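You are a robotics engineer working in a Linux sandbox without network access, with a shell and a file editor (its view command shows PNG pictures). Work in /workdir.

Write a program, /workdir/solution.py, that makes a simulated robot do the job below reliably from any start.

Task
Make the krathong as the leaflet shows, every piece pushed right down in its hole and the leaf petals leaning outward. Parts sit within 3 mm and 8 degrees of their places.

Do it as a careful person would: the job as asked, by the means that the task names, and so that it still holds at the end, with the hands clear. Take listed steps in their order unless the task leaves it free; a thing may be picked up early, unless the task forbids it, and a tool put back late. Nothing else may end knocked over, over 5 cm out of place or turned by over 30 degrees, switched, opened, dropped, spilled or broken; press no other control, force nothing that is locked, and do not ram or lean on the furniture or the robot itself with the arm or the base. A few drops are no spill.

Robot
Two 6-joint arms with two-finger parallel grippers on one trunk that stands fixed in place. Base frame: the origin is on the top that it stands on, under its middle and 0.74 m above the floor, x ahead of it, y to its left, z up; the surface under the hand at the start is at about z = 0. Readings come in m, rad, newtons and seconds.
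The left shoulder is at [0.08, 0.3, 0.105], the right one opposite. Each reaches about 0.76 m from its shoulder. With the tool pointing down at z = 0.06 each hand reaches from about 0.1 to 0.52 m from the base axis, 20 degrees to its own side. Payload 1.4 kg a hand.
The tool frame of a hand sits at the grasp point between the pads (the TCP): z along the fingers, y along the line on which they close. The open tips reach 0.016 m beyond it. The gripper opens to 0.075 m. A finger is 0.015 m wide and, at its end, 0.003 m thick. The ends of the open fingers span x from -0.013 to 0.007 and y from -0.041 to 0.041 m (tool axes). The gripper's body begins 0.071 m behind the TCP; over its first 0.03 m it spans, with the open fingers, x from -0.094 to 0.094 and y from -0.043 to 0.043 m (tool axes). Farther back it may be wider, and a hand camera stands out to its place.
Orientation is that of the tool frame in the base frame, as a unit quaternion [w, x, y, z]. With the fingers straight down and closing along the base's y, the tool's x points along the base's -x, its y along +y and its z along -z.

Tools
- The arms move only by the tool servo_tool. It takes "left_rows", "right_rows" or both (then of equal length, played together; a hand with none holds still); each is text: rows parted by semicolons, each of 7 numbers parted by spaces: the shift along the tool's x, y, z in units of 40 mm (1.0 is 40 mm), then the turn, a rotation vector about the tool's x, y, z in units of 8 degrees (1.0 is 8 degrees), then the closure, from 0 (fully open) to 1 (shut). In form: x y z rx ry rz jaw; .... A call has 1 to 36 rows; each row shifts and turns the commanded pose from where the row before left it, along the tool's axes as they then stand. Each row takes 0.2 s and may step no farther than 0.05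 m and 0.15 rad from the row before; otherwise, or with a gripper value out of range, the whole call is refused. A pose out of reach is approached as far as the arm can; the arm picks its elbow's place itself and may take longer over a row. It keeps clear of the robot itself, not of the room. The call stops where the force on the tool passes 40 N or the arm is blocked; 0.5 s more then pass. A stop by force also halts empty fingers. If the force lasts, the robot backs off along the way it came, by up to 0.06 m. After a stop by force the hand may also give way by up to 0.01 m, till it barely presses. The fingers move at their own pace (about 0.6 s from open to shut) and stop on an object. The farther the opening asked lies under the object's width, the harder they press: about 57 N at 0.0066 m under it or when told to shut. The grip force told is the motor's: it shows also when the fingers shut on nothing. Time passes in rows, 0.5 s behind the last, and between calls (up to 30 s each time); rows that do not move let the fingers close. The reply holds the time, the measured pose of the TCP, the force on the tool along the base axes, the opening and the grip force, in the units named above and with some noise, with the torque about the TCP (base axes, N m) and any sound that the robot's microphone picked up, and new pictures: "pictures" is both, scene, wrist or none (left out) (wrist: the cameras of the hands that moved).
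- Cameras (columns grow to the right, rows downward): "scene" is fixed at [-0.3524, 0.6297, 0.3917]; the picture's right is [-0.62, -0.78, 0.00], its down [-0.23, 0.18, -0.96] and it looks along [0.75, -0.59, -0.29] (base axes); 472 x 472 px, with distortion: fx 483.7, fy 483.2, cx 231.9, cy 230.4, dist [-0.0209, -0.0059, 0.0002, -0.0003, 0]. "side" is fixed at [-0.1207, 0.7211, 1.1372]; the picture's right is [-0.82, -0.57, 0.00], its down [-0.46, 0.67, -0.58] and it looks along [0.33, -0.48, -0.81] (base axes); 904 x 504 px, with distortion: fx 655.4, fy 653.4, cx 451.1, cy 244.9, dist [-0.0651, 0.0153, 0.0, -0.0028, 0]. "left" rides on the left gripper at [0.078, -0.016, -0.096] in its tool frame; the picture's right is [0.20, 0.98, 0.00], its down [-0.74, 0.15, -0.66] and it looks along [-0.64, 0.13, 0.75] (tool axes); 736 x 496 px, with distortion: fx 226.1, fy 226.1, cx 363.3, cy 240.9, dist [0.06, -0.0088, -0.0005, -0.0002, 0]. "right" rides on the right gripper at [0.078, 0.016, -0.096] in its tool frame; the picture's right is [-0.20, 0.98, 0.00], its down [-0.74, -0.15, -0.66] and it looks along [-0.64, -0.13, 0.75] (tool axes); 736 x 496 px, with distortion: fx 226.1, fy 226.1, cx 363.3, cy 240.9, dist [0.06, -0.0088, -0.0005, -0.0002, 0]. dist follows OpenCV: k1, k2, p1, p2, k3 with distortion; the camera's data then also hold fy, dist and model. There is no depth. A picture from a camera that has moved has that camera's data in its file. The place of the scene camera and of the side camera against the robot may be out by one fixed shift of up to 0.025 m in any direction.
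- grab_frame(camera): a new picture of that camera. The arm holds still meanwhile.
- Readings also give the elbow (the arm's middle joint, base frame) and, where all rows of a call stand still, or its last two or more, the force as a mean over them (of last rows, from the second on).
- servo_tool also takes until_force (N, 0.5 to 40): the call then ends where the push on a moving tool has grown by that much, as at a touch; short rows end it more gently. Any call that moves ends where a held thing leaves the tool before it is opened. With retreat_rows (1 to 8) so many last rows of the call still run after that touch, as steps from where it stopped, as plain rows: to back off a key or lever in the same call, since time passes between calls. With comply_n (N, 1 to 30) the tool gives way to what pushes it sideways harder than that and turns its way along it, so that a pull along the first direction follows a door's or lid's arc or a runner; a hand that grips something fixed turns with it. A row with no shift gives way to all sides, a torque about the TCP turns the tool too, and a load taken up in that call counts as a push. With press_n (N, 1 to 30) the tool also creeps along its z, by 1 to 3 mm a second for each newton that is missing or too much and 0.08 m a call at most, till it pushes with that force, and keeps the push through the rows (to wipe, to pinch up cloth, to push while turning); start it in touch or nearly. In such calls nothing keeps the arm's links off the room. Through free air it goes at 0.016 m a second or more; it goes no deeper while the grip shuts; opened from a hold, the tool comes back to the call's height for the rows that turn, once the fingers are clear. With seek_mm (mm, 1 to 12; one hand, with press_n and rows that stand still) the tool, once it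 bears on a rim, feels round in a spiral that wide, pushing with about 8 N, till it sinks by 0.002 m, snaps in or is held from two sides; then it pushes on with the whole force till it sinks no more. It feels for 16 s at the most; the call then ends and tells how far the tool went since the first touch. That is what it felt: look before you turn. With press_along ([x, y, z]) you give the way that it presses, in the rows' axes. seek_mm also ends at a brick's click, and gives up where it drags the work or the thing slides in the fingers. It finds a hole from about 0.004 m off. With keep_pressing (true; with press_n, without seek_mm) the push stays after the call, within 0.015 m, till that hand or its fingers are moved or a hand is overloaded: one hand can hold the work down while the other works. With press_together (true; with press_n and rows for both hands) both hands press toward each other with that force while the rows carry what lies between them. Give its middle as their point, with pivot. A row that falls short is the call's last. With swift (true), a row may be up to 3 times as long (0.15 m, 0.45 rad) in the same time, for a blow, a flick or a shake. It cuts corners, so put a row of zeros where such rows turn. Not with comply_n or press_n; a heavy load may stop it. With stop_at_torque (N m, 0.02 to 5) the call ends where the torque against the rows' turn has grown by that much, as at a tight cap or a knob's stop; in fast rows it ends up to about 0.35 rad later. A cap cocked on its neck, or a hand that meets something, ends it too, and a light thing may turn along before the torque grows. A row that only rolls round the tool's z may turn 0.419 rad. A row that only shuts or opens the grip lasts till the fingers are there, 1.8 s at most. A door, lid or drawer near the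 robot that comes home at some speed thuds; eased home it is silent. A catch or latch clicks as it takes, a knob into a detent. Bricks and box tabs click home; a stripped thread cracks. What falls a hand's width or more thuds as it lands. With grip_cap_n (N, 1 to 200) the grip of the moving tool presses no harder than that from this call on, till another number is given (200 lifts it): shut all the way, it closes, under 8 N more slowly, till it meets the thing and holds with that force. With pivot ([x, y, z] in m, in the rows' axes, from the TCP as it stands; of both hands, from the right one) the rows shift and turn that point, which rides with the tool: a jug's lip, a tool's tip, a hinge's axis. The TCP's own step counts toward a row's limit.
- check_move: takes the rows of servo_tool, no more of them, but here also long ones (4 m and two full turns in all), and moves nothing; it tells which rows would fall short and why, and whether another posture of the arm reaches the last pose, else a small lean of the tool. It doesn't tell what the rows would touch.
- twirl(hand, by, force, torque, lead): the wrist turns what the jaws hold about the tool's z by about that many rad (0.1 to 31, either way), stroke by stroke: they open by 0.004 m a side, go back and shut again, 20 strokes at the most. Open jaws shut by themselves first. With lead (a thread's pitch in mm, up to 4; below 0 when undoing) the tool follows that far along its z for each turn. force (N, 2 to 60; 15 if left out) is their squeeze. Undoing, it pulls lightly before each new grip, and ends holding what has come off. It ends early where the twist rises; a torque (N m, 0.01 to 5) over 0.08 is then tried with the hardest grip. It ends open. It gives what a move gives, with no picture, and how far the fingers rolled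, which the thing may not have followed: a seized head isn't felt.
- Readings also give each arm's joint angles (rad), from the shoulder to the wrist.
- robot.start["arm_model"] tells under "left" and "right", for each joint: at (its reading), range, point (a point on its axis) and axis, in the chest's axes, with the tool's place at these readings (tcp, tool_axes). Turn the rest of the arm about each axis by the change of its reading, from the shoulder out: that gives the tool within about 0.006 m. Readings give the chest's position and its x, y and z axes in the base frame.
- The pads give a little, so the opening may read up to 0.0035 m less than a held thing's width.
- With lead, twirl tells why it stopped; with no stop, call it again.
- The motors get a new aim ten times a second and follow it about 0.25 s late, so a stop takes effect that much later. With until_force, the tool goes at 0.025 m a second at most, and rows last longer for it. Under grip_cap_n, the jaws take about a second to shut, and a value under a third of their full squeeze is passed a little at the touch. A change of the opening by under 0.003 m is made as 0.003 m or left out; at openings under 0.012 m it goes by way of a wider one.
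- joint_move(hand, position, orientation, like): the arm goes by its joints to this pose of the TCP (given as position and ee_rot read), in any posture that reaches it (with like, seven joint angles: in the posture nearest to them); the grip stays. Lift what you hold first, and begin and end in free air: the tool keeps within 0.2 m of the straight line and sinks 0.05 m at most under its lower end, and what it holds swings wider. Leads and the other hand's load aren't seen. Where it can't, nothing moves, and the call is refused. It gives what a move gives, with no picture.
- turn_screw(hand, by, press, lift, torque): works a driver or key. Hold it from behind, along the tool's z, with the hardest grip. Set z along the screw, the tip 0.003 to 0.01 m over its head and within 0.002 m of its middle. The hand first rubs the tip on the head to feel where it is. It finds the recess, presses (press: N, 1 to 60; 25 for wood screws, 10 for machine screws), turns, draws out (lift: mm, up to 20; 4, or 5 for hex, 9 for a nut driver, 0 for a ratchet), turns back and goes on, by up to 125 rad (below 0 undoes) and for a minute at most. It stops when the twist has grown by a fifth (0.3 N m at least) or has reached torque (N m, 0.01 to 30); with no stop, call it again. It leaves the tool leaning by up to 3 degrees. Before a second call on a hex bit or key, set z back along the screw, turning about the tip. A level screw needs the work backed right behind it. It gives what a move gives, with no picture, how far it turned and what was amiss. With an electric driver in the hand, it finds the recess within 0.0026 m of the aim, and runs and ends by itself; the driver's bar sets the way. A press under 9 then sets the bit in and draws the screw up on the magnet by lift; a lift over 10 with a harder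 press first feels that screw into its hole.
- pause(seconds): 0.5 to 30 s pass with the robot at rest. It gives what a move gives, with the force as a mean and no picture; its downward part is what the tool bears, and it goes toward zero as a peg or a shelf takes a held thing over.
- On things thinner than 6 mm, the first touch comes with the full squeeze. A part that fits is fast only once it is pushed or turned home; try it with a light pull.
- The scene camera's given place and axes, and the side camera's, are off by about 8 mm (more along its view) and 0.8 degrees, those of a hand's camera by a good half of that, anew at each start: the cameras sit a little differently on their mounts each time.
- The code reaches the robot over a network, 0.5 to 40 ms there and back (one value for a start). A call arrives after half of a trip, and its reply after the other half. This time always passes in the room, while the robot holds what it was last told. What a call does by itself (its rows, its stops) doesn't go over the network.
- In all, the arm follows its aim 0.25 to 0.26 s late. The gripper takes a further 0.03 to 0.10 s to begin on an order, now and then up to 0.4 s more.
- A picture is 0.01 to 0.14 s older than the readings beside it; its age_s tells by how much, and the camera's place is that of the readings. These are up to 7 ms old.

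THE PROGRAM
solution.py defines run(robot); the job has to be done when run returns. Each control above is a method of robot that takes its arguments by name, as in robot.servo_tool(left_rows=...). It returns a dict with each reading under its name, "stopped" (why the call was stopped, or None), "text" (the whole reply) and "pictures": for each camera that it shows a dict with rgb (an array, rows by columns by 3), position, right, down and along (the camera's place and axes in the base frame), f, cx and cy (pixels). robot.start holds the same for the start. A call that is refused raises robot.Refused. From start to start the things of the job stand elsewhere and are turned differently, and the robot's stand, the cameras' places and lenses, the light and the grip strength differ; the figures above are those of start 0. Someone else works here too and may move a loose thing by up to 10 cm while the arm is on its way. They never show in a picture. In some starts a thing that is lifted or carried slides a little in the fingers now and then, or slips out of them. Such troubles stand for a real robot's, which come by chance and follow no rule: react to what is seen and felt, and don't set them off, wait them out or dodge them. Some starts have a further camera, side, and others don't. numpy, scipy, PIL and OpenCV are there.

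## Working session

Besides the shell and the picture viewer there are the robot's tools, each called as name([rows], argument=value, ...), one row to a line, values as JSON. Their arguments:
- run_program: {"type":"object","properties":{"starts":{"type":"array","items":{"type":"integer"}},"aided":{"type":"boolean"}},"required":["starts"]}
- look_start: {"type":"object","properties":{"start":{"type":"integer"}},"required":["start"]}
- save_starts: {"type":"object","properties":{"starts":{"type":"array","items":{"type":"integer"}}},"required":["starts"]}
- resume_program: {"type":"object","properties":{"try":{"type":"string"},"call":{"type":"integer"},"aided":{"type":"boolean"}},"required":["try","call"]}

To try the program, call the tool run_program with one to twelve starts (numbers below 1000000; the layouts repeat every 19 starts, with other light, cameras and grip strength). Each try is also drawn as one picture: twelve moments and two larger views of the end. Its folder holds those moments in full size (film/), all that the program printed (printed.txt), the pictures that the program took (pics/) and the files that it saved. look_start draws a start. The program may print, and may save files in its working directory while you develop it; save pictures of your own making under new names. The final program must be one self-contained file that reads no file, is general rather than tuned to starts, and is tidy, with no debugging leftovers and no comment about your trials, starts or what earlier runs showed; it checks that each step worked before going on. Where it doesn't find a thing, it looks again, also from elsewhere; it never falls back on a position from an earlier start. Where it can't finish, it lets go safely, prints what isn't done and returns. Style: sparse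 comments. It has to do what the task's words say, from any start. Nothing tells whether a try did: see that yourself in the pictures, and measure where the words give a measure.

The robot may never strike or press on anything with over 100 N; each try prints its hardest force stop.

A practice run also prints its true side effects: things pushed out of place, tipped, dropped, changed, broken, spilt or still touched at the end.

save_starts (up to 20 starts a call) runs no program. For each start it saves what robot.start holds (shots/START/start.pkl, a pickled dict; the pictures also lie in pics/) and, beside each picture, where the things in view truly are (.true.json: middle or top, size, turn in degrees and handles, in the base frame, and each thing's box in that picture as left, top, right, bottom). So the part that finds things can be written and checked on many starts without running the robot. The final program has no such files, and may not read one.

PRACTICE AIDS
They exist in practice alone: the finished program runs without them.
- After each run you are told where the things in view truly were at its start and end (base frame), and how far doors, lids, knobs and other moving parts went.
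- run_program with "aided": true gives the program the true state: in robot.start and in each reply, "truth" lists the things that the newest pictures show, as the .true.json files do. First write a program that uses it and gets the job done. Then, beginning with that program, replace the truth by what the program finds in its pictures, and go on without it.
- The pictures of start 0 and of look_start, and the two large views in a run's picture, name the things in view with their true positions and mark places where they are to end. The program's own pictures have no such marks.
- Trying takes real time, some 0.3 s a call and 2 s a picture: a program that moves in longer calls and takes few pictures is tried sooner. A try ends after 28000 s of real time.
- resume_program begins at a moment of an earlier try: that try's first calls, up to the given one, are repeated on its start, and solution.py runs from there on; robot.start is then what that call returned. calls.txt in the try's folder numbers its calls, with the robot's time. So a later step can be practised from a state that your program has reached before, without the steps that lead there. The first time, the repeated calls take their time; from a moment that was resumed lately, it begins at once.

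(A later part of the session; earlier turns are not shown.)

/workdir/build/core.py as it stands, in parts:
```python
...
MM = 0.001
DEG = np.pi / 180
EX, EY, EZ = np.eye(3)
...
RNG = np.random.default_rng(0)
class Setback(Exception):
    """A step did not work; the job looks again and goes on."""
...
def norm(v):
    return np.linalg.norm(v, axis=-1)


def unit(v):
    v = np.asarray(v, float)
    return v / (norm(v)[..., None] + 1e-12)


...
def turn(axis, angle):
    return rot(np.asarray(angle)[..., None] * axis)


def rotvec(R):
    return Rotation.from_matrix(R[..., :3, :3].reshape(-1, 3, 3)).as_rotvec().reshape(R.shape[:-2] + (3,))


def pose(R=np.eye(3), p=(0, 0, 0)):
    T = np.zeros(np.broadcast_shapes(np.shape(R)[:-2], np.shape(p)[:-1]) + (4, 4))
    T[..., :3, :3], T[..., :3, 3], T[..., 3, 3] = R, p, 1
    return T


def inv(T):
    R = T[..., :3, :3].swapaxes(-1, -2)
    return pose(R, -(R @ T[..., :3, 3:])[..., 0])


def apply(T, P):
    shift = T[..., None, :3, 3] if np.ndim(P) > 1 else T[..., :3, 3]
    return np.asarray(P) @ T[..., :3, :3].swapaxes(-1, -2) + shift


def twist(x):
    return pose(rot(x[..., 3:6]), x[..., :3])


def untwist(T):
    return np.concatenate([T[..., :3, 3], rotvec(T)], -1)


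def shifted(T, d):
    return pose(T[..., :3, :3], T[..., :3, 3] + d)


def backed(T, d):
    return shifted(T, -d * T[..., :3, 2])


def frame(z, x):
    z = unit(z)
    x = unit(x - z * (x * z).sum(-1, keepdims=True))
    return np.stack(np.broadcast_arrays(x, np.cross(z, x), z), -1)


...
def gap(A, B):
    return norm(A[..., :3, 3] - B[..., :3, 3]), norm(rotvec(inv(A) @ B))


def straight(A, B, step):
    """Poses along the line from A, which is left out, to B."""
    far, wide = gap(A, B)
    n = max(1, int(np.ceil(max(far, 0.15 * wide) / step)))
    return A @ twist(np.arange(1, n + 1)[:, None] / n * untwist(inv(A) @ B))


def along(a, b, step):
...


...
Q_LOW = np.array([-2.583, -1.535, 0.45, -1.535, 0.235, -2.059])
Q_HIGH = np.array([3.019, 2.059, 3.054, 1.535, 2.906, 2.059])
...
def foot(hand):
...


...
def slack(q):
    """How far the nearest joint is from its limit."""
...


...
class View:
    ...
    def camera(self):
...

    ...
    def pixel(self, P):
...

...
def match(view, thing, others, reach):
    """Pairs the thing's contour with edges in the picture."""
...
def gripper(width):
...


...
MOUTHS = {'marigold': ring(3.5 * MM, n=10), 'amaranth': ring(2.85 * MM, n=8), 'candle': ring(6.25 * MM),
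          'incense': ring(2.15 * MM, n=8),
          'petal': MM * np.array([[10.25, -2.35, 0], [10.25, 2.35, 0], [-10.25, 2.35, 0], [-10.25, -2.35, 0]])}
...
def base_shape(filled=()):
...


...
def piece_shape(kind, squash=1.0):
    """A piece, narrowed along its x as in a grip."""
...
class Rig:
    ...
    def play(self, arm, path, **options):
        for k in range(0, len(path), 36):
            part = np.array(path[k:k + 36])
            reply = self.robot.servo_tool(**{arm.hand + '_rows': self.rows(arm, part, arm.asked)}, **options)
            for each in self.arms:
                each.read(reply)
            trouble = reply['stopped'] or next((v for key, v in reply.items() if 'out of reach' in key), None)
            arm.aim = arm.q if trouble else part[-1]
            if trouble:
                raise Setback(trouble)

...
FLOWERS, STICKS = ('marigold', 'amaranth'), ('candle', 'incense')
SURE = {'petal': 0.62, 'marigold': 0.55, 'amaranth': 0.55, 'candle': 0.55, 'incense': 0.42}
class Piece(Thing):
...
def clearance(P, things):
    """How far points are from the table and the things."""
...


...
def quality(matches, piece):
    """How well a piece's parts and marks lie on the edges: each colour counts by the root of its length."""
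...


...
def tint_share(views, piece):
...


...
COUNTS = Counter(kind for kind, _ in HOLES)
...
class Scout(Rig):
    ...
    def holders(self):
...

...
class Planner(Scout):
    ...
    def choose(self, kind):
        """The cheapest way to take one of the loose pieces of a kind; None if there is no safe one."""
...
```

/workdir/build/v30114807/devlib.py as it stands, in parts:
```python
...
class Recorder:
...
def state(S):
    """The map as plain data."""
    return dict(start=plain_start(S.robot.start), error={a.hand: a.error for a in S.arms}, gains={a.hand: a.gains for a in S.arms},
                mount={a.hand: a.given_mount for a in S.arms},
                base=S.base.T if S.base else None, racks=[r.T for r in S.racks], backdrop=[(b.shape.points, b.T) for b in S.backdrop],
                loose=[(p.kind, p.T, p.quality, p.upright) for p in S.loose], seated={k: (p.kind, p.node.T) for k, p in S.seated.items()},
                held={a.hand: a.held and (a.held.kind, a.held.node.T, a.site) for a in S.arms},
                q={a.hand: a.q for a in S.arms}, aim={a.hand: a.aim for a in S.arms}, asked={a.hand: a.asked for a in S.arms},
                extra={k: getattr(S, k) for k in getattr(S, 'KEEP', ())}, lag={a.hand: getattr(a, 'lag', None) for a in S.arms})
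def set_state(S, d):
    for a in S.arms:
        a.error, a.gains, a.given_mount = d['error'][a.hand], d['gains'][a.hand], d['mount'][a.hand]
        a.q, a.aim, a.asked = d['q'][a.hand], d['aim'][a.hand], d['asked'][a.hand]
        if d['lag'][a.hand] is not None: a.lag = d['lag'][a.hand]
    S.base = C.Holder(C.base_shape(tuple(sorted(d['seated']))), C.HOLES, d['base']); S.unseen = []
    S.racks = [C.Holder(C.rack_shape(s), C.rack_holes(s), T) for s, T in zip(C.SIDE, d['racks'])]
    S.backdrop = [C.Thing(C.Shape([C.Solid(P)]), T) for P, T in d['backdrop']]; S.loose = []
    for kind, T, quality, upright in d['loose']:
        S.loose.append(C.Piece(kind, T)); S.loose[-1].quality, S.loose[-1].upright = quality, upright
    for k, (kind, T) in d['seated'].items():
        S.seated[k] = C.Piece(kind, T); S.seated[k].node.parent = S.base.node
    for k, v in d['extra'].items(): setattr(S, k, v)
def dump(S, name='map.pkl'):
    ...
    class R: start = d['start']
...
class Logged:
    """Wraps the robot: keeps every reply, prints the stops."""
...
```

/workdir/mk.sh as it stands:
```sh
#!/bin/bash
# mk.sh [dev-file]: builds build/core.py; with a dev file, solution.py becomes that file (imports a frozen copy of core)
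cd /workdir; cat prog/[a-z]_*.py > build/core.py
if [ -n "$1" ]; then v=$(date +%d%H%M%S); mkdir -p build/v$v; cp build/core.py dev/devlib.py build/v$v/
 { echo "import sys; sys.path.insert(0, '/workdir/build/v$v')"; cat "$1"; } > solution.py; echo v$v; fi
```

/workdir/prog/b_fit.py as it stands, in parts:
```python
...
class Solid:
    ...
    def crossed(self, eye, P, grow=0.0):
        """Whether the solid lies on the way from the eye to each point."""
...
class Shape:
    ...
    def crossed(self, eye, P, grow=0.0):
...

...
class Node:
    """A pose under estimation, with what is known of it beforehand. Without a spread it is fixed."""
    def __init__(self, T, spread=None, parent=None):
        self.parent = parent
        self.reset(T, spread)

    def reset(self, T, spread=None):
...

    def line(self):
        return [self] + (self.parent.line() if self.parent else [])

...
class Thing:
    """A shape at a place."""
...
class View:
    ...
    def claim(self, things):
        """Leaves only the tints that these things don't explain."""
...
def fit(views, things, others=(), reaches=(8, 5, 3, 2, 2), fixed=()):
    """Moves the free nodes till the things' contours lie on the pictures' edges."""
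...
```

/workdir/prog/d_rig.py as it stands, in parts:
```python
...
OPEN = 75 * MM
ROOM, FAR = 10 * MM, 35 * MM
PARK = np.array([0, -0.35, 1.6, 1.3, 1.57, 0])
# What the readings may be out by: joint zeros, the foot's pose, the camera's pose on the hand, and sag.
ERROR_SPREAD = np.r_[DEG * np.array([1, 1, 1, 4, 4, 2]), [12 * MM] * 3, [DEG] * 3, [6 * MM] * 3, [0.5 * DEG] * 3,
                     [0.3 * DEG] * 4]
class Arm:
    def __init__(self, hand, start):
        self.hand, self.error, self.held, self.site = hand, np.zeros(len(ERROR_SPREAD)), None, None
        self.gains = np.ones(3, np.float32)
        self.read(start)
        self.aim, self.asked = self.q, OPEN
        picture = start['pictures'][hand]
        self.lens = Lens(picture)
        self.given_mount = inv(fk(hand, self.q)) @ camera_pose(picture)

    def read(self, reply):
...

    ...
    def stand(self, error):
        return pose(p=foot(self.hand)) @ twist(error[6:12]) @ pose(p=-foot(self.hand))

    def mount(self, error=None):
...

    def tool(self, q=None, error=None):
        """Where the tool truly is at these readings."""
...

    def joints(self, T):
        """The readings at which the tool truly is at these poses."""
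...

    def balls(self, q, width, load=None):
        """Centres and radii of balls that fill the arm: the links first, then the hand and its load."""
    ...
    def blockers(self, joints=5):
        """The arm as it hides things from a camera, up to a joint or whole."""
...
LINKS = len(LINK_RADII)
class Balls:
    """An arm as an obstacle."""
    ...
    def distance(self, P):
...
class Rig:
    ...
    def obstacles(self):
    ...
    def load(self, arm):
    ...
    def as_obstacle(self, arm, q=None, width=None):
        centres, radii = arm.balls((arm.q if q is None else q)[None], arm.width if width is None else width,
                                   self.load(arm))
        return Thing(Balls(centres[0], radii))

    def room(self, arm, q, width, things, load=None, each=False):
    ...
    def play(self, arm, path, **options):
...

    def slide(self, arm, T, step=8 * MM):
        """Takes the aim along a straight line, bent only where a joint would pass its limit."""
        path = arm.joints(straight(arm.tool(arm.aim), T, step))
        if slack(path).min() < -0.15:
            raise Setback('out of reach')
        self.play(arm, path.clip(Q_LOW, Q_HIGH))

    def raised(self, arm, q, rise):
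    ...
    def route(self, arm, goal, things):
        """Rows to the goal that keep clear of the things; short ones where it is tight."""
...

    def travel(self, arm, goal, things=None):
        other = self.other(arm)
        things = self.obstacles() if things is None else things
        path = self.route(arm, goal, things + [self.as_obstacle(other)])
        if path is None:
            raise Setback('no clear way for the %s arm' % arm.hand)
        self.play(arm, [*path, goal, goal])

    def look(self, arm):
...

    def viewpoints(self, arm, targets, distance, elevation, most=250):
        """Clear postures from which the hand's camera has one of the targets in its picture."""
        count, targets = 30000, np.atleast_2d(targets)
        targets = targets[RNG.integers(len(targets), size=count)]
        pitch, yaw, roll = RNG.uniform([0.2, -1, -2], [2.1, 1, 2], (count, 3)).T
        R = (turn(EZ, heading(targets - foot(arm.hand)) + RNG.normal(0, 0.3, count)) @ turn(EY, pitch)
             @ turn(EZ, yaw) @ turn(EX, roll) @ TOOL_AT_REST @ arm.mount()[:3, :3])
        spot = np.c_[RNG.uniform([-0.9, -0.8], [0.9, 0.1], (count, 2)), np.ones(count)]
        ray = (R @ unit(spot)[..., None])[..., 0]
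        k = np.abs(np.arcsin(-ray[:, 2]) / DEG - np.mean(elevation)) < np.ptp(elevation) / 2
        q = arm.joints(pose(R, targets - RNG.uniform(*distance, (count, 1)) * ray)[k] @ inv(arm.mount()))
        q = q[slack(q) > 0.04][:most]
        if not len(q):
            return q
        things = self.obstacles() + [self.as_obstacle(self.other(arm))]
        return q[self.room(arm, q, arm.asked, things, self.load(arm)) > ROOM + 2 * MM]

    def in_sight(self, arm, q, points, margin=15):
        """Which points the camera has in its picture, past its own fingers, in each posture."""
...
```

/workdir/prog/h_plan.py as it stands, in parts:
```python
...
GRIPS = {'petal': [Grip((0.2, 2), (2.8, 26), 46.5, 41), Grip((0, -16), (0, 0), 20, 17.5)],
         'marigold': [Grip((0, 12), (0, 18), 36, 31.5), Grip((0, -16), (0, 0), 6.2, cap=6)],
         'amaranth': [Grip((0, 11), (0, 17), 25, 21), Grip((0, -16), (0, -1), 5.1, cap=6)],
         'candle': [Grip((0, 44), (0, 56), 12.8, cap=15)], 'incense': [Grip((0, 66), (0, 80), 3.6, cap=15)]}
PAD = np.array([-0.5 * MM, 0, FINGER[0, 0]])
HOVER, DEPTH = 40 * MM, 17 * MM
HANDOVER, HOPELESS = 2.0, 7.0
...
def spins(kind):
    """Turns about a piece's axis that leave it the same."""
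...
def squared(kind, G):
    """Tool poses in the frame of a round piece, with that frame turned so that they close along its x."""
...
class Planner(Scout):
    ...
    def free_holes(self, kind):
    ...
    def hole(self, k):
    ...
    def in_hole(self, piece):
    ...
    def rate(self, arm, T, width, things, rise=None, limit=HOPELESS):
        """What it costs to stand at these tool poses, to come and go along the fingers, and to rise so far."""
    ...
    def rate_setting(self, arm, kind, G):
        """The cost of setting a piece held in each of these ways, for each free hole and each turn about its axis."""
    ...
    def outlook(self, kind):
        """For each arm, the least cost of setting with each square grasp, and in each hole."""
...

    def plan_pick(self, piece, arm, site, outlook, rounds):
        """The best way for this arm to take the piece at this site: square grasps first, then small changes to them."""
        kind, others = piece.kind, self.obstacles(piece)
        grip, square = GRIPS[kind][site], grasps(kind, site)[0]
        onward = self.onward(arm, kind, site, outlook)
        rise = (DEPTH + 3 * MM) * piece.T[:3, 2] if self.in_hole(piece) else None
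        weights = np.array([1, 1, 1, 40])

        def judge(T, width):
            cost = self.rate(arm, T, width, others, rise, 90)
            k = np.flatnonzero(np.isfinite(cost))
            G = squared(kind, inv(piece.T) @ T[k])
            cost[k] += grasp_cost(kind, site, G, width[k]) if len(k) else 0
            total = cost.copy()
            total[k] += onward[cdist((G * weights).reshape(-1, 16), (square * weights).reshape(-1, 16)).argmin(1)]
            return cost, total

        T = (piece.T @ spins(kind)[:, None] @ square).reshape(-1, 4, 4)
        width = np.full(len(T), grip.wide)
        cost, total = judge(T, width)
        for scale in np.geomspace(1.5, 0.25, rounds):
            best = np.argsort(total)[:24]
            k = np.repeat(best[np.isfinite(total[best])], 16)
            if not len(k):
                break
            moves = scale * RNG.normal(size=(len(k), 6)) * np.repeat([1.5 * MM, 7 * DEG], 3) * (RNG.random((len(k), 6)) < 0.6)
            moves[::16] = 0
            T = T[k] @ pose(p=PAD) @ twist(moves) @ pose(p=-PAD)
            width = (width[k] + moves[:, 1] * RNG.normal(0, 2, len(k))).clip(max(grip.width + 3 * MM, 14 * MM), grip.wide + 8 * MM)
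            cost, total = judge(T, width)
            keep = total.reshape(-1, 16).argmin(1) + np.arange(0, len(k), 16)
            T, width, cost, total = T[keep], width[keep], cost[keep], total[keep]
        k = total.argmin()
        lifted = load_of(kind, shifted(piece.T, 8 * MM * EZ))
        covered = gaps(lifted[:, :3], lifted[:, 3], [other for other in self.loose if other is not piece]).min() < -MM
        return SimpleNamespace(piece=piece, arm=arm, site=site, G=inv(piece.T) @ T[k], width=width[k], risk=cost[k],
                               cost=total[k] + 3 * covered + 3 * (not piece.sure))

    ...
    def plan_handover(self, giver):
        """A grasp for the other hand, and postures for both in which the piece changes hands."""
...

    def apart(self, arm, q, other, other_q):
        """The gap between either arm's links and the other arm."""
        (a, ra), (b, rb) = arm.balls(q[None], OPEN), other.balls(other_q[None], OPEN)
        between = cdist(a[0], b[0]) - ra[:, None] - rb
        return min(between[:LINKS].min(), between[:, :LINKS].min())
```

View /workdir/start0/pics/000_side.png

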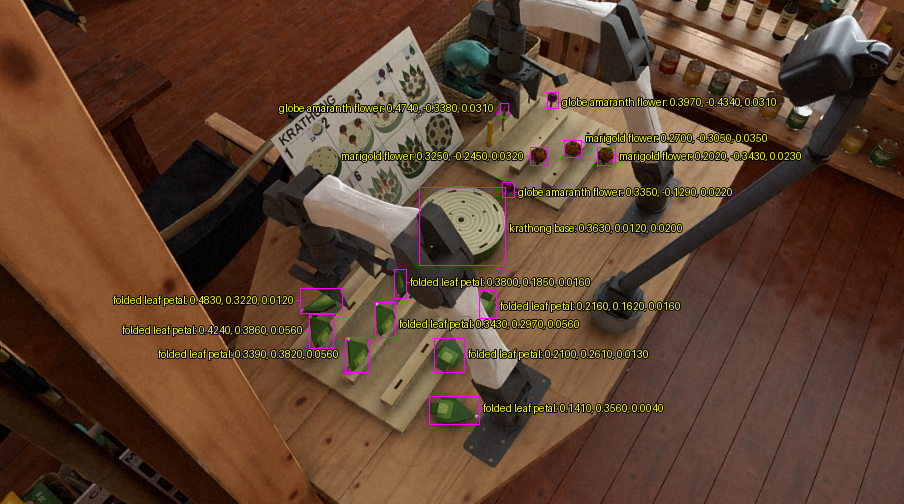

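```bash
cd /workdir; cat src/exp_more.py | head -80; cat tmp/t28.py; cat dev/guard.py
```

```text
np.set_printoptions(precision=1, suppress=True, linewidth=170)
S_ = np.array([1, 1, -1.4, .8, -1, 1])
def dither(x, h, T=None):
    T = x.cmd[h] if T is None else T
    q = ik(h, T); x.play(h, [fk(h, q + .012 * (-1) ** k * (1 - k / 8) * S_) for k in range(8)] + [T])
def true(x, h): return to_true(h, x.T(h))
def settle(x, h, T, tol=.0005, n=8):
    for k in range(n):
        e = T[:3, 3] - true(x, h)[:3, 3]
        if np.linalg.norm(e[:2]) < tol and abs(e[2]) < 2.5 * tol: break
        dither(x, h, shifted(x.cmd[h], e * (.8 if k < 2 else .5)))
    return k
def things(x, cam='side'):
    return x.robot.grab_frame(camera=cam)['truth']
def thing(x, name, near, cam='side', keep=None):
    t = x.pic(cam, keep)['truth'] if keep else things(x, cam)
    c = [u for u in t if name in u['name']]
    return min(c, key=lambda u: np.linalg.norm(np.array(u['centre']) - near)) if c else None
def helper(x, M, h, t, c, pix=(0, -.6)):
    best = max((look_pose(h, M[h], np.array(c), np.array(t), (px, pix[1]), r) for r in np.arange(-3, 3, .1) for px in (-.5, 0, .5)), key=lambda T: min(.2, slack(ik(h, T))) + 3 * min(.1, apply(T, BODY)[:, 2].min()))
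    print('helper', slack(ik(h, best)), apply(best, BODY).min(0) * 1e3, apply(best, BODY).max(0) * 1e3)
    x.joint(h, to_cmd(h, best))
from hd import *
import re
o=sum((pickle.load(open(f,'rb')) for f in glob.glob('/workdir/runs/*/guard.pkl')),[]);o=[x for x in o if 'row 1' not in x[5]]
print(Counter(re.sub(r'[\d.]{3,}','#',x[5]) for x in o).most_common(5))
T=np.array([x[0] for x in o]);q=np.array([x[1] for x in o]);bad=np.array([bool(x[5]) for x in o]);F=foot('left')
# where the shoulder is, seen from the tool
pts=chain('left',q)[1];S_=apply(inv(T),(F+.07*EZ)[None])[:,0]*1e3
im=np.full((520,1040,3),255,np.uint8)
for k,(lo,hi) in enumerate(((-200,-45),(-45,50))):
  for s,b in zip(S_,bad):
    if lo<s[2]<hi: cv2.circle(im,(int(260+520*k+s[0]*1.3),int(260-s[1]*1.3)),3,(0,0,255) if b else (0,160,0),-1)
  cv2.rectangle(im,(int(260+520*k-94*1.3),int(260-45*1.3)),(int(260+520*k+5*1.3),int(260+45*1.3)),(0,0,0));cv2.circle(im,(int(260+520*k+88*1.3),int(260+18*1.3)),18,(0,0,0))
cv2.imwrite('m.png',im);print(np.percentile(S_[:,2],[0,25,50,75,100]))
from devlib import *
from core import *
def run(robot):
    S = Rig(robot); arm = S.left; out = []
    n = 60000
    a = RNG.uniform(-.8, .8, n); P = foot('left') + RNG.uniform(.06, .19, (n, 1)) * polar(a) + [0, 0, .02]
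    R = turn(EZ, a) @ turn(EY, RNG.uniform(-.1, .8, n)) @ turn(EX, RNG.normal(0, .3, n)) @ turn(EZ, RNG.uniform(-np.pi, np.pi, n)) @ np.diag([-1., 1, -1])
    T = pose(R, P); q = arm.joints(T); k = slack(q) > .05; T, q, a = T[k][:9000], q[k][:9000], a[k][:9000]
    c, r = arm.balls(q, .03); hand = c[:, LINKS:]
    f = (rod_distance(hand, foot('left'), foot('left') + SHOULDER_Z * EZ) - .042 - r[LINKS:]); u = (rod_distance(hand, c[:, :1], c[:, 6:7]) - .045 - r[LINKS:])
    g = np.minimum(f, u); T0 = fk('left', arm.q)
    for k in np.flatnonzero((g.min(1) > -.02) & (g.min(1) < .05))[:900]:
        way = np.array([T0, shifted(T[k], .09 * polar(a[k])), T[k]]); steps = untwist(inv(way[:-1]) @ way[1:]) / np.repeat([40 * MM, 8 * DEG], 3)
        rep = robot.check_move(left_rows=';'.join(' '.join('%.5f' % v for v in [*s, .6]) for s in steps))
        out.append((T[k], q[k], f[k].min(), u[k].min(), g[k].argmin(), next((v for key, v in rep.items() if 'short' in key), '')))
    pickle.dump(out, open('guard.pkl', 'wb'))
```

```bash
cd /workdir; python3 - <<'EOF'
import re
def sub(path, old, new, count=1):
    s=open(path).read(); assert old in s,(path,old); open(path,'w').write(s.replace(old,new,count))
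sub('prog/b_fit.py', """        self.parent = parent
        self.reset(T, spread)
""", """        self.parent, self.cover = parent, np.zeros((6, 6))
        self.reset(T, spread)
""")
sub('prog/b_fit.py', """    def line(self):
        return [self]""", """    def loosen(self, spread):
        \"\"\"Takes the last fit as what is known, less sure by the spread.\"\"\"
        self.reset(self.T, spread)
        self.info = np.linalg.inv(np.linalg.inv(self.info) + self.cover)

    def line(self):
        return [self]""")
sub('prog/d_rig.py', """        self.gains = np.ones(3, np.float32)
""", """        self.gains = np.ones(3, np.float32)
        # Near its present posture: how a picture has corrected the pose, and how far the aim must lead the tool.
        self.drift, self.lead = np.eye(4), np.zeros(3)
""")
sub('prog/d_rig.py', "return pose(p=foot(self.hand)) @ twist(error[6:12])", "return self.drift @ pose(p=foot(self.hand)) @ twist(error[6:12])")
sub('prog/d_rig.py', """        return Thing(Balls(centres[0], radii))
""", """        return Thing(Balls(centres[0], radii + 8 * MM))
""")
sub('prog/d_rig.py', """    def slide(self, arm, T, step=8 * MM):
        \"\"\"Takes the aim along a straight line, bent only where a joint would pass its limit.\"\"\"
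        path = arm.joints(straight(arm.tool(arm.aim), T, step))
        if slack(path).min() < -0.15:
            raise Setback('out of reach')
        self.play(arm, path.clip(Q_LOW, Q_HIGH))
""", """    def slide(self, arm, T, step=8 * MM, shake=0.0, **options):
        \"\"\"Goes along a straight line, bent only where a joint would pass its limit. Shaking undoes the joints' friction.\"\"\"
        path = arm.joints(straight(arm.tool(arm.aim), shifted(T, arm.lead), step))
        if slack(path).min() < -0.15:
            raise Setback('out of reach')
        if shake:
            path = np.vstack([path] + [path[-1]] * 8)
            k = np.arange(len(path))[::-1, None]
            path = path + shake * SHAKE * (-1) ** k * np.minimum(k / 8, 1) * ((k <= 8) | (step < MM))
        self.play(arm, path.clip(Q_LOW, Q_HIGH), **options)

    def settle(self, arm, T, within=0.7 * MM, point=np.zeros(3), shake=1.0):
        \"\"\"Corrects the aim till the readings put this point of the tool in its place.\"\"\"
        for gain in (0.8, 0.7, 0.5, 0.5, 0.5, 0.5):
            self.slide(arm, T, shake=shake)
            miss = apply(T, point) - apply(arm.tool(), point)
            if norm(miss * [1, 1, 0.6]) < within:
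                break
            arm.lead = (arm.lead + gain * miss).clip(-12 * MM, 12 * MM)
""")
sub('prog/d_rig.py', "PARK = np.array([0, -0.35, 1.6, 1.3, 1.57, 0])\n", "PARK = np.array([0, -0.35, 1.6, 1.3, 1.57, 0])\nSHAKE = 0.012 * np.array([1, 1, -1.4, 0.8, -1, 1])\n")
sub('prog/d_rig.py', """    def travel(self, arm, goal, things=None):
        other = self.other(arm)
        things = self.obstacles() if things is None else things
        path = self.route(arm, goal, things + [self.as_obstacle(other)])
        if path is None:
            raise Setback('no clear way for the %s arm' % arm.hand)
        self.play(arm, [*path, goal, goal])
""", """    def travel(self, arm, goal, things=None, make_way=False):
        other = self.other(arm)
        things = self.obstacles() if things is None else things
        if make_way and self.apart(arm, goal, other, other.q, False) < 6 * ROOM:
            self.travel(other, PARK)
        arm.drift, arm.lead = np.eye(4), np.zeros(3)
        path = self.route(arm, goal, things + [self.as_obstacle(other)])
        if path is None and make_way:
            self.travel(other, PARK)
            path = self.route(arm, goal, things + [self.as_obstacle(other)])
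        if path is None:
            raise Setback('no clear way for the %s arm' % arm.hand)
        self.play(arm, [*path, goal, goal])

    def apart(self, arm, q, other, other_q, meeting=True):
        \"\"\"The gap between the arms; where the hands are meeting, that between them is left out.\"\"\"
        (a, ra), (b, rb) = arm.balls(q[None], OPEN), other.balls(other_q[None], OPEN)
        between = cdist(a[0], b[0]) - ra[:, None] - rb
        return min(between[:LINKS].min(), between[:, :LINKS].min()) if meeting else between.min()
""")
sub('prog/d_rig.py', "def viewpoints(self, arm, targets, distance, elevation, most=250):", "def viewpoints(self, arm, targets, distance, elevation, most=250, also=()):")
sub('prog/d_rig.py', "things = self.obstacles() + [self.as_obstacle(self.other(arm))]\n        return q[", "things = [*self.obstacles(), self.as_obstacle(self.other(arm)), *also]\n        return q[")
s=open('prog/h_plan.py').read()
s=s[:s.index("    def apart(self")].rstrip()+"\n"
open('prog/h_plan.py','w').write(s)
sub('prog/h_plan.py', """    def plan_pick(self, piece, arm, site, outlook, rounds):
        \"\"\"The best way for this arm to take the piece at this site: square grasps first, then small changes to them.\"\"\"""",
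"""    def plan_pick(self, piece, arm, site, outlook, rounds, near=None):
        \"\"\"The best way for this arm to take the piece at this site: square grasps first, then small changes to them.\"\"\"""")
sub('prog/h_plan.py', """        T = (piece.T @ spins(kind)[:, None] @ square).reshape(-1, 4, 4)
        width = np.full(len(T), grip.wide)
        cost, total = judge(T, width)
        for scale in np.geomspace(1.5, 0.25, rounds):""", """        if near:
            T, width = (piece.T @ near.G)[None], np.array([near.width])
        else:
            skews = turn(EZ, DEG * np.array([0, -18, 18] * (kind == 'petal') or [0]))
            turns = spins(kind) @ pose(p=grip.line.mean(0)) @ pose(skews) @ pose(p=-grip.line.mean(0))
            T = (piece.T @ turns[:, None] @ square).reshape(-1, 4, 4)
            width = np.full(len(T), grip.wide)
        cost, total = judge(T, width)
        for scale in np.geomspace(0.6 if near else 1.5, 0.25, rounds):""")
sub('prog/h_plan.py', """        return SimpleNamespace(piece=piece, arm=arm, site=site, G=inv(piece.T) @ T[k], width=width[k], risk=cost[k],
                               cost=total[k] + 3 * covered + 3 * (not piece.sure))""", """        return SimpleNamespace(piece=piece, arm=arm, site=site, G=inv(piece.T) @ T[k], width=width[k], risk=cost[k],
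                               cost=total[k] + 3 * covered + 3 * (not piece.sure), outlook=outlook)""")
EOF
cat > prog/i_work.py <<'EOF'


# ---------------------------------------------------------------- taking, passing and setting pieces

TIP = -16.4 * MM * EZ
STEADY = 0.4 * MM, 0.08 * DEG
SLIP = (0.5 * MM, 0.2 * MM, 0.5 * MM), (0.7 * DEG, 2 * DEG, 0.7 * DEG)


def off_place(kind, T):
    """How far, and by what angle, a piece is from its place, given its pose in the hole's frame."""
    return norm(T[:3, 3]), norm(rotvec(T)) if kind == 'petal' else np.arccos(min(T[2, 2], 1))


class Worker(Planner):
    """Handles one piece at a time, and checks each step in the pictures."""

    def fix(self, arms, pieces, landmarks, reaches=(6, 3, 2, 1.5)):
        """Takes pictures, and fits the hands' poses and these pieces to them."""
        views = [self.look(arm) for arm in arms]
        for view in views:
            if view.arm.held:
                view.arm.held.node.parent = view.node
        for landmark in landmarks:
            landmark.node.reset(landmark.node.T, STEADY if isinstance(landmark, Holder) else (0.5 * MM, DEG))
        others = self.things() + [arm.held for arm in arms if arm.held]
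        matches = fit(views, [*landmarks, *pieces], others, reaches)
        for view in views:
            view.claim([])
            view.arm.drift = view.node.T @ inv(view.arm.tool()) @ view.arm.drift
        for piece in pieces:
            piece.quality = quality(matches, piece) - max(0.4 - tint_share(views, piece), 0) * (piece.kind != 'incense')
        return SimpleNamespace(views=views, matches=matches, others=others)

    def on_base(self):
        return [self.base, *self.seated.values()]

    def withdraw(self, arm, far=HOVER):
        """Moves the hand out of a tight place by the clearest straight way."""
        T = arm.tool()
        mix = np.linspace(0, 1, 5)[:, None]
        ways = mix * EZ - (1 - mix) * T[:3, 2]
        ways = unit(np.vstack([ways, np.repeat(ways, 8, 0) + RNG.normal(0, 0.3, (40, 3))]))
        q = arm.joints(shifted(T, far * np.array([0.1, 0.25, 0.5, 1])[:, None, None] * ways).reshape(-1, 4, 4))
        other = self.other(arm)
        things = self.obstacles() + [Thing(gripper(other.width), other.tool())]
        things += [Thing(other.held.shape, other.tool() @ other.held.node.T)] if other.held else []
        room = self.room(arm, np.nan_to_num(q).clip(Q_LOW, Q_HIGH), arm.width, things, self.load(arm), True)
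        cost = np.log1p(np.exp(-room.clip(-5 * MM) / (2 * MM)).sum(1)) + 10 * (-slack(q)).clip(0) + 9 * (slack(q) < -0.14)
        cost = cost.reshape(4, -1).sum(0) + 0.5 * (np.arange(len(ways)) > 4)
        self.slide(arm, shifted(T, far * ways[np.argmin(cost)]), 5 * MM)

    def refit(self, arm, piece):
        """Looks at a loose piece from where the hand is."""
        piece.node.loosen(((2 * MM, 2 * MM, 0.4 * MM), (1.5 * DEG, 1.5 * DEG, 4 * DEG)))
        T = piece.T
        self.fix([arm], [piece], [holder for holder in self.holders() if holder.distance(T[None, :3, 3])[0] < 0.12])
        if piece.quality < SURE[piece.kind] - 0.17:
            piece.node.reset(T)
            raise Setback('the %s is not where it was' % piece.kind)

    def close(self, arm, piece, site):
        """Shuts the fingers on a piece, which is then known in the tool's frame."""
        grip, kind = GRIPS[piece.kind][site], piece.kind
        T = inv(squared(kind, inv(piece.T) @ arm.tool()))
        self.grip(arm, grip.tight, grip_cap_n=grip.cap)
        self.play(arm, [arm.aim] * 2)
        T[1, 3] -= apply(T, grip.line.mean(0))[1]
        arm.held, arm.site = Piece(kind, T, ((2 * MM, MM, 2 * MM), (5 * DEG, 8 * DEG, 5 * DEG))), site
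        arm.held.shape = piece_shape(kind, round(min(arm.width / grip.width, 1), 2) if grip.tight else 1.0)
        arm.held.node.cover = np.linalg.inv(arm.held.node.info)

    def holding(self, arm):
        grip = GRIPS[arm.held.kind][arm.site]
        return arm.squeeze > 1.2 and arm.width > max(grip.tight, 0.4 * grip.width)

    def release(self, arm):
        grip, arm.held = GRIPS[arm.held.kind][arm.site], None
        self.grip(arm, grip.wide)

    def check_hold(self, arm, arms, landmarks=()):
        """Finds how the piece sits in the fingers; it may have slid, or swung about the line between them."""
        piece = arm.held
        piece.node.loosen(SLIP)
        before, least = piece.node.T, min(piece.quality - 0.12, SURE[piece.kind] + 0.05)
        seen = self.fix(arms, [piece], landmarks)
        if piece.quality < least:
            pivot, best = pose(p=PAD - 5 * MM * EZ), (piece.quality + 0.05, piece.node.T, piece.node.cover)
            for angle in DEG * np.array([0, 12, -12, 25, -25, 40, -40, 60, -60]):
                piece.node.reset(pivot @ pose(turn(EY, angle)) @ inv(pivot) @ before,
                                 ((5 * MM, MM, 5 * MM), (5 * DEG, 10 * DEG, 5 * DEG)))
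                matches = fit(seen.views, [piece], seen.others, (9, 5, 3, 2, 1.5), [view.node for view in seen.views])
                best = max(best, (quality(matches, piece), piece.node.T, piece.node.cover), key=lambda each: each[0])
                if best[0] > least + 0.1:
                    break
            piece.quality, piece.node.T, piece.node.cover = best
        if not self.holding(arm):
            raise Setback('the %s has left the fingers' % piece.kind)
        return seen

    def pick(self, plan):
        arm, piece, kind = plan.arm, plan.piece, plan.piece.kind
        arm.asked = plan.width
        self.travel(arm, arm.joints(backed(piece.T @ plan.G, HOVER)).clip(Q_LOW, Q_HIGH), make_way=True)
        self.refit(arm, piece)
        plan = self.plan_pick(piece, arm, plan.site, plan.outlook, 4, plan)
        if plan.risk > HOPELESS + 1:
            raise Setback('no room for the fingers')
        arm.asked, T = plan.width, piece.T @ plan.G
        centre = apply(piece.T, GRIPS[kind][plan.site].line.mean(0))
        self.settle(arm, backed(T, 14 * MM), MM, PAD)
        self.refit(arm, piece)
        T = shifted(T, apply(piece.T, GRIPS[kind][plan.site].line.mean(0)) - centre)
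        self.failed.append(T)
        tips = apply(T, PAD + np.outer([-0.5, 0.5], EY) * (plan.width + 3 * MM))
        low = clearance(tips - MM * EZ, self.holders()).min() < 1.5 * MM
        self.settle(arm, backed(T, 4 * MM), MM, PAD, 0.7)
        self.slide(arm, shifted(T, -MM * low * EZ), 3 * MM, 0.6)
        standing = self.in_hole(piece)
        self.close(arm, piece, plan.site)
        if not self.holding(arm):
            self.release(arm)
            self.withdraw(arm)
            piece.quality = 0
            raise Setback('the fingers missed the %s' % kind)
        self.loose.remove(piece)
        if standing:
            self.slide(arm, shifted(T, (DEPTH + 5 * MM) * piece.T[:3, 2]), 3 * MM)
        self.withdraw(arm, 15 * MM if standing else 30 * MM)
        self.check_hold(arm, [arm])
        self.failed.pop()

    def hand_over(self, giver, plan):
        taker, piece = self.other(giver), giver.held
        taker.asked = GRIPS[piece.kind][plan.site].wide
        self.travel(giver, plan.giver, make_way=True)
        self.travel(taker, plan.taker)
        self.check_hold(giver, self.arms)
        for back in (25 * MM, 10 * MM):
            T = backed(giver.tool() @ piece.node.T @ plan.G, back)
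            if gap(T, taker.tool())[1] > 25 * DEG or slack(taker.joints(backed(T, -back))) < 0:
                raise Setback('the %s has turned in the fingers' % piece.kind)
            self.settle(taker, T, MM, PAD)
            self.check_hold(giver, self.arms)
        self.settle(taker, piece.T @ plan.G, MM, PAD, 0.6)
        self.close(taker, piece, plan.site)
        self.release(giver)
        self.withdraw(giver)
        self.check_hold(taker, self.arms)

    def watch(self, arm, T, hole, earlier):
        """Takes the other hand's camera to where it sees the hole and the piece over it from a new side."""
        helper, piece = self.other(arm), arm.held
        stands = arm.joints(np.array([T, backed(T, HOVER)])).clip(Q_LOW, Q_HIGH)
        points = apply(hole, np.vstack([MOUTHS[piece.kind][::2], along(3 * MM * EZ, 35 * MM * EZ, 4 * MM)]))
        helper.asked = OPEN
        q = self.viewpoints(helper, hole[:3, 3] + 0.02 * EZ, (0.13, 0.26), (12, 65), 900,
                            [self.as_obstacle(arm, each, OPEN) for each in stands])
        if not len(q):
            return
        eyes = (helper.tool(q) @ helper.mount())[:, :3, 3]
        seen = self.in_sight(helper, q, points, 40)
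        hiding = [*arm.blockers(), *self.seated.values(), Thing(piece.shape.solids[-1], arm.tool() @ piece.node.T)]
        for eye, row in zip(eyes, seen):
            for thing in hiding[:-1] if piece.kind in STICKS else hiding:
                row &= ~thing.crossed(eye, points, MM)
        rays = hole[:3, 3] - eyes
        worth = (seen.mean(1) + 0.05) * norm(rays[:, :2]) ** 0.7 / norm(rays) ** 1.7
        for eye in earlier:
            worth *= 0.3 + np.abs(np.cross(unit(rays), unit(hole[:3, 3] - eye))[:, 2])
        for k in np.argsort(-worth)[:4]:
            path = self.route(helper, q[k], self.obstacles() + [self.as_obstacle(arm)])
            if path is not None:
                helper.drift, helper.lead = np.eye(4), np.zeros(3)
                self.play(helper, [*path, q[k], q[k]])
                return

    def set_in(self, arm, k, spin):
        piece, kind = arm.held, arm.held.kind

        def goal(height):
            return shifted(self.hole(k) @ spin @ inv(piece.node.T), height * EZ)

        def tip():
            return apply(inv(self.hole(k)) @ piece.T, TIP)

        def measure():
            seen = self.check_hold(arm, self.arms, self.on_base())
            if not np.isfinite(self.rate(arm, goal(0), GRIPS[kind][0].wide, self.obstacles(), DEPTH * EZ, HOPELESS)):
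                raise Setback('the %s has turned in the fingers' % kind)
            return seen

        self.travel(arm, arm.joints(goal(DEPTH + 14 * MM)).clip(Q_LOW, Q_HIGH), make_way=True)
        eyes = [(arm.tool() @ arm.mount())[:3, 3]]
        for _ in range(2):
            self.watch(arm, goal(0), self.hole(k), eyes[-1:])
            eyes += [view.eye() for view in measure().views if view.arm is not arm]
        for _ in range(4):
            for _ in range(4):
                self.settle(arm, goal(DEPTH + 2.5 * MM), 0.5 * MM, apply(piece.node.T, TIP))
                measure()
                if norm(tip()[:2]) < 0.6 * MM:
                    break
            self.slide(arm, goal(DEPTH - 7 * MM), 0.6 * MM, 0.5)
            self.check_hold(arm, self.arms, self.on_base())
            if tip()[2] < -3 * MM and norm(tip()[:2]) < 2.5 * MM:
                break
            self.slide(arm, shifted(arm.tool(), 8 * MM * EZ), 3 * MM)
            measure()
        else:
            raise Setback('the %s did not go in' % kind)
        self.slide(arm, goal(-2 * MM), 0.9 * MM, 0.5)
        self.check_hold(arm, self.arms, self.on_base())
        free = Piece(kind, piece.T, (2 * MM, 4 * DEG))
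        self.loose.append(free)
        self.release(arm)
        self.withdraw(arm)
        self.fix(self.arms, [free], self.on_base())
        far, wide = off_place(kind, inv(self.hole(k)) @ free.T)
        if far > 2.2 * MM or wide > 7.5 * DEG or free.quality < SURE[kind] - 0.17:
            free.quality = 0
            raise Setback('the %s is not right down' % kind)
        self.loose.remove(free)
        free.node = Node(inv(self.base.T) @ free.T, parent=self.base.node)
        self.seated[k] = free
        self.base.shape = base_shape(tuple(sorted(self.seated)))

    def carry_on(self, arm):
        """Sets the held piece if this grasp allows it, else passes it to the other hand."""
        kind, G = arm.held.kind, inv(arm.held.node.T)
        if not arm.site:
            cost = self.rate_setting(arm, kind, G[None])[0]
            if np.isfinite(cost).any():
                spare = np.minimum(self.outlook(kind)[self.other(arm)].holes, 4)
                n, turned = np.unravel_index(np.argmin(cost - 0.5 * spare[:, None]), cost.shape)
                return self.set_in(arm, self.free_holes(kind)[n], spins(kind)[turned])
        plan = self.plan_handover(arm)
        if not plan:
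            raise Setback('no way to pass the %s' % kind)
        self.hand_over(arm, plan)
EOF
./mk.sh; python3 -c "
import sys; sys.path.insert(0,'build'); import core"
```

```text
(no output)
```

```bash
cd /workdir; cat >> dev/devlib.py <<'EOF'
def crop(view, things, t, half=.05, n=240, gamma=.7, others=None):
    Cm = view.camera(); d = np.asarray(t) - Cm[:3, 3]; R = C.frame(d, np.cross(d, C.EZ + [1e-3, 0, 0])); g = np.linspace(-half, half, n); X_, Y_ = np.meshgrid(g, g)
    W = np.asarray(t) + X_[..., None] * R[:, 0] + Y_[..., None] * R[:, 1]
    im = cv2.remap(np.ascontiguousarray((view.rgb * view.arm.gains)[..., ::-1]).astype(np.float32), view.pixel(W).astype(np.float32), None, cv2.INTER_CUBIC)
    im = (255 * (im.clip(0, 255) / 255.) ** gamma).astype(np.uint8); ff = C.norm(d) * (n - 1) / 2 / half
    for tg in things:
        m = C.match(view, tg, others or things, 2)
        if m is None: continue
        p = (C.apply(tg.T, m.P) - Cm[:3, 3]) @ R; uv = p[:, :2] / p[:, 2:] * ff + (n - 1) / 2
        for u, w, e in zip(uv, m.weight, m.miss):
            if np.abs(u).max() < 3000: cv2.circle(im, (int(round(u[0] * 16)), int(round(u[1] * 16))), 12, (255, 255, 0) if w > .3 and abs(e) < 1.2 else (0, 0, 255), -1, cv2.LINE_AA, 4)
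    return im
def six(T): x = C.untwist(T); return '[%.1f %.1f %.1f|%.1f %.1f %.1f]' % (*x[:3] * 1e3, *np.degrees(x[3:]))
class Tracer(Recorder):
    """Mixin: a log of the steps in log.txt, crops of every fit in fits/, and a state to resume from at each step."""
    base_calls = 0
    def calls(self): return self.base_calls + len(self.robot.log)
    def say(self, *a):
        with open('log.txt', 'a') as f: print('%d' % self.calls(), *a, file=f)
    def checkpoint(self, what):
        import os; os.makedirs('states', exist_ok=True)
        if self.robot.log and self.robot.log[-1][0] != 'servo_tool': self.play(self.left, [self.left.aim])
        pickle.dump(dict(state(self), calls=self.calls()), open('states/%04d.pkl' % self.calls(), 'wb')); self.say('==', what, '(%.0f s)' % (time.time() - self.t0))
    def fix(self, arms, pieces, landmarks, *a, **k):
        import os; os.makedirs('fits', exist_ok=True)
        before = [p.node.T for p in pieces]; seen = super().fix(arms, pieces, landmarks, *a, **k); p = pieces[0] if pieces else None
        if p is None: return seen
        at = C.apply(p.T, [0, 0, .012 if p.kind != 'incense' else .03])
        for v in seen.views:
            im = crop(v, [*landmarks, *pieces], at, others=seen.others); cv2.putText(im, '%d%s q%.2f' % (self.calls(), v.arm.hand[0], p.quality), (2, 12), 0, .45, (255, 255, 255))
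            cv2.imwrite('fits/%04d%s.jpg' % (self.calls(), v.arm.hand[0]), im, [cv2.IMWRITE_JPEG_QUALITY, 92])
        k = getattr(self, 'target', None)
        self.say('  fix', p.kind[:3], 'q%.2f' % p.quality, 'moved', six(C.inv(before[0]) @ p.node.T), 'drift', *['%.1f' % (1e3 * C.norm(v.node.T[:3, 3] - v.node.prior[:3, 3])) for v in seen.views],
                 *(['hole', six(C.inv(self.hole(k)) @ p.T), 'tip', np.round(1e3 * C.apply(C.inv(self.hole(k)) @ p.T, C.TIP), 1)] if k is not None else []),
                 *['w%.1f f%.1f' % (a.width * 1e3, a.squeeze) for a in self.arms if a.held])
        return seen
    def pick(self, plan):
        self.checkpoint('pick %s %s tilt %d by %s site %d lean %d risk %.1f cost %.1f' % (plan.piece.kind, plan.piece.centre.round(3), np.degrees(np.arccos(plan.piece.T[2, 2].clip(-1, 1))), plan.arm.hand, plan.site,
                        np.degrees(np.arccos(-plan.G[2, 2].clip(-1, 1))), plan.risk, plan.cost))
        return super().pick(plan)
    def close(self, arm, *a):
        super().close(arm, *a); self.say('  closed %s w%.1f f%.1f' % (arm.hand, arm.width * 1e3, arm.squeeze))
    def hand_over(self, giver, plan):
        self.checkpoint('hand over from %s cost %.1f' % (giver.hand, plan.cost)); return super().hand_over(giver, plan)
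    def set_in(self, arm, k, *a):
        self.checkpoint('set %s in %d by %s' % (arm.held.kind, k, arm.hand)); self.target = k
        try: return super().set_in(arm, k, *a)
        finally: self.target = None
def begin(cls, robot, path=None):
    """A job on this robot, from the start or from a saved state."""
    if not path:
        S = cls(Logged(robot))
    else:
        d = pickle.load(open(path, 'rb')); now = robot.start; L = Logged(robot); L.start = d['start']; S = cls(L); set_state(S, d)
        S.base_calls = d.get('calls', 0)
        for a in S.arms:
            a.read(now); h = d['held'][a.hand]
            if h:
                a.held, a.site = C.Piece(h[0], h[1]), h[2]; g = C.GRIPS[h[0]][h[2]]; a.held.quality = .6
                a.held.shape = C.piece_shape(h[0], round(min(a.width / g.width, 1), 2) if g.tight else 1.); a.held.node.cover = np.diag(np.repeat([1e-3, .04], 3) ** 2)
    S.t0 = time.time(); return S
EOF
python3 - <<'EOF'
s=open('/workdir/dev/devlib.py').read()
s=s.replace("extra={k: getattr(S, k) for k in getattr(S, 'KEEP', ())}, lag={a.hand: getattr(a, 'lag', None) for a in S.arms})","extra={k: getattr(S, k) for k in getattr(S, 'KEEP', ())}, lag={a.hand: (a.drift, a.lead) for a in S.arms})")
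s=s.replace("if d['lag'][a.hand] is not None: a.lag = d['lag'][a.hand]","if d['lag'][a.hand] is not None: a.drift, a.lead = d['lag'][a.hand]")
s=s.replace("S.seated[k] = C.Piece(kind, T); S.seated[k].node.parent = S.base.node","S.seated[k] = C.Piece(kind, T); S.seated[k].node.parent = S.base.node\n    for p in S.loose: p.node.cover = np.diag(np.repeat([5e-4, .02], 3) ** 2)")
open('/workdir/dev/devlib.py','w').write(s)
EOF
cat > dev/work.py <<'EOF'
from devlib import *
from core import *
STATE, MOST = '/workdir/runs/021_start9/map.pkl', 3
class Dev(Tracer, Worker): pass
def run(robot):
    S = begin(Dev, robot, STATE); n = 0
    try:
        for kind in COUNTS:
            while S.free_holes(kind) and n < MOST:
                holder = next((a for a in S.arms if a.held), None)
                if holder: S.carry_on(holder); n += not any(a.held for a in S.arms)
                else: S.pick(S.choose(kind))
    except Exception: traceback.print_exc()
    S.checkpoint('end'); pickle.dump(S.robot.log, open('calls.pkl', 'wb'))
EOF
cat > tmp/fits.py <<'EOF'
import sys,glob,cv2,numpy as np,os
d=glob.glob('/workdir/runs/%s*'%sys.argv[1])[0];a,b=int(sys.argv[2]),int(sys.argv[3]);cols=int(sys.argv[4]) if len(sys.argv)>4 else 6
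ims=[cv2.imread(f) for f in sorted(glob.glob(d+'/fits/*.jpg')) if a<=int(os.path.basename(f)[:4])<=b]
while len(ims)%cols: ims.append(ims[0]*0)
cv2.imwrite('/workdir/tmp/m.png',np.vstack([np.hstack(ims[k:k+cols]) for k in range(0,len(ims),cols)]));print(len(ims))
EOF
./mk.sh dev/work.py; tail -3 runs/021_start9/calls.txt
```

```text
v30122907
78 253.1 s grab_frame
79 260.9 s servo_tool
80 264.4 s servo_tool
```

resume_program(try="021_start9", call=80)

```text
start 9: the program ran to its end; ended at 282 s after 8 calls; force stops 0; side effects: kr marigold3 broken; kr marigold3 is still touched; picture: runs/024_start9/film.png
truly, at the start (base frame, m): krathong base middle [0.355, -0.105, 0.02], turned -90.0 degrees; marigold flower middle [0.283, -0.277, 0.032], turned 169.0 degrees; marigold flower middle [0.27, -0.405, 0.035], turned -90.0 degrees; marigold flower middle [0.195, -0.472, 0.023], turned 48.0 degrees; globe amaranth flower middle [0.43, -0.242, 0.022], turned 45.0 degrees; globe amaranth flower middle [0.328, -0.533, 0.031], turned -89.0 degrees; globe amaranth flower middle [0.299, -0.338, 0.031], turned -83.0 degrees; folded leaf petal middle [0.221, 0.318, 0.016], turned -3.0 degrees; folded leaf petal middle [0.277, 0.195, 0.056], turned -90.0 degrees; folded leaf petal middle [0.277, 0.11, 0.056], turned -90.0 degrees; folded leaf petal middle [0.347, 0.32, 0.056], turned -131.0 degrees; folded leaf petal middle [0.362, 0.195, 0.056], turned -90.0 degrees; folded leaf petal middle [0.362, 0.11, 0.056], turned -90.0 degrees; folded leaf petal middle [0.438, 0.291, 0.033], turned -115.0 degrees; folded leaf petal middle [0.503, 0.201, 0.013], turned -146.0 degrees; folded leaf petal middle [0.384, 0.039, 0.014], turned 154.0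 degrees
truly, at the end (base frame, m): krathong base middle [0.355, -0.105, 0.02], turned -90.0 degrees; marigold flower middle [0.283, -0.277, 0.032], turned 169.0 degrees; marigold flower middle [0.27, -0.405, 0.035], turned -90.0 degrees; marigold flower middle [0.195, -0.472, 0.023], turned 48.0 degrees; globe amaranth flower middle [0.43, -0.242, 0.022], turned 45.0 degrees; globe amaranth flower middle [0.328, -0.533, 0.031], turned -89.0 degrees; globe amaranth flower middle [0.299, -0.338, 0.031], turned -83.0 degrees; folded leaf petal middle [0.221, 0.318, 0.016], turned -3.0 degrees; folded leaf petal middle [0.277, 0.195, 0.056], turned -90.0 degrees; folded leaf petal middle [0.277, 0.11, 0.056], turned -90.0 degrees; folded leaf petal middle [0.347, 0.32, 0.056], turned -131.0 degrees; folded leaf petal middle [0.362, 0.195, 0.056], turned -90.0 degrees; folded leaf petal middle [0.362, 0.11, 0.056], turned -90.0 degrees; folded leaf petal middle [0.438, 0.291, 0.033], turned -115.0 degrees; folded leaf petal middle [0.503, 0.201, 0.013], turned -146.0 degrees; folded leaf petal middle [0.384, 0.039, 0.014], turned 154.0 degrees
  call 8 right stopped in row 1 (right hand): the held thing left the tool; the commanded pose is now the [-0.81 -0.11  2.26  0.92  1.57 -0.83] [ 1. -3.  0.]
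Traceback (most recent call last):
  File "solution.py", line 13, in run
    else: S.pick(S.choose(kind))
          ~~~~~~^^^^^^^^^^^^^^^^
  File "/workdir/build/v30122907/devlib.py", line 106, in pick
    return super().pick(plan)
           ~~~~~~~~~~~~^^^^^^
  File "/workdir/build/v30122907/core.py", line 1902, in pick
    self.close(arm, piece, plan.site)
    ~~~~~~~~~~^^^^^^^^^^^^^^^^^^^^^^^
  File "/workdir/build/v30122907/devlib.py", line 108, in close
    super().close(arm, *a); self.say('  closed %s w%.1f f%.1f' % (arm.hand, arm.width * 1e3, arm.squeeze))
    ~~~~~~~~~~~~~^^^^^^^^^
  File "/workdir/build/v30122907/core.py", line 1848, in close
    self.grip(arm, grip.tight, grip_cap_n=grip.cap)
    ~~~~~~~~~^^^^^^^^^^^^^^^^^^^^^^^^^^^^^^^^^^^^^^
  File "/workdir/build/v30122907/core.py", line 817, in grip
    self.play(arm, [arm.aim], **options)
    ~~~~~~~~~^^^^^^^^^^^^^^^^^^^^^^^^^^^
  File "/workdir/build/v30122907/core.py", line 813, in play
    raise Setback(trouble)
core.Setback: stopped in row 1 (right hand): the held thing left the tool; the commanded pose is now the measured one
```

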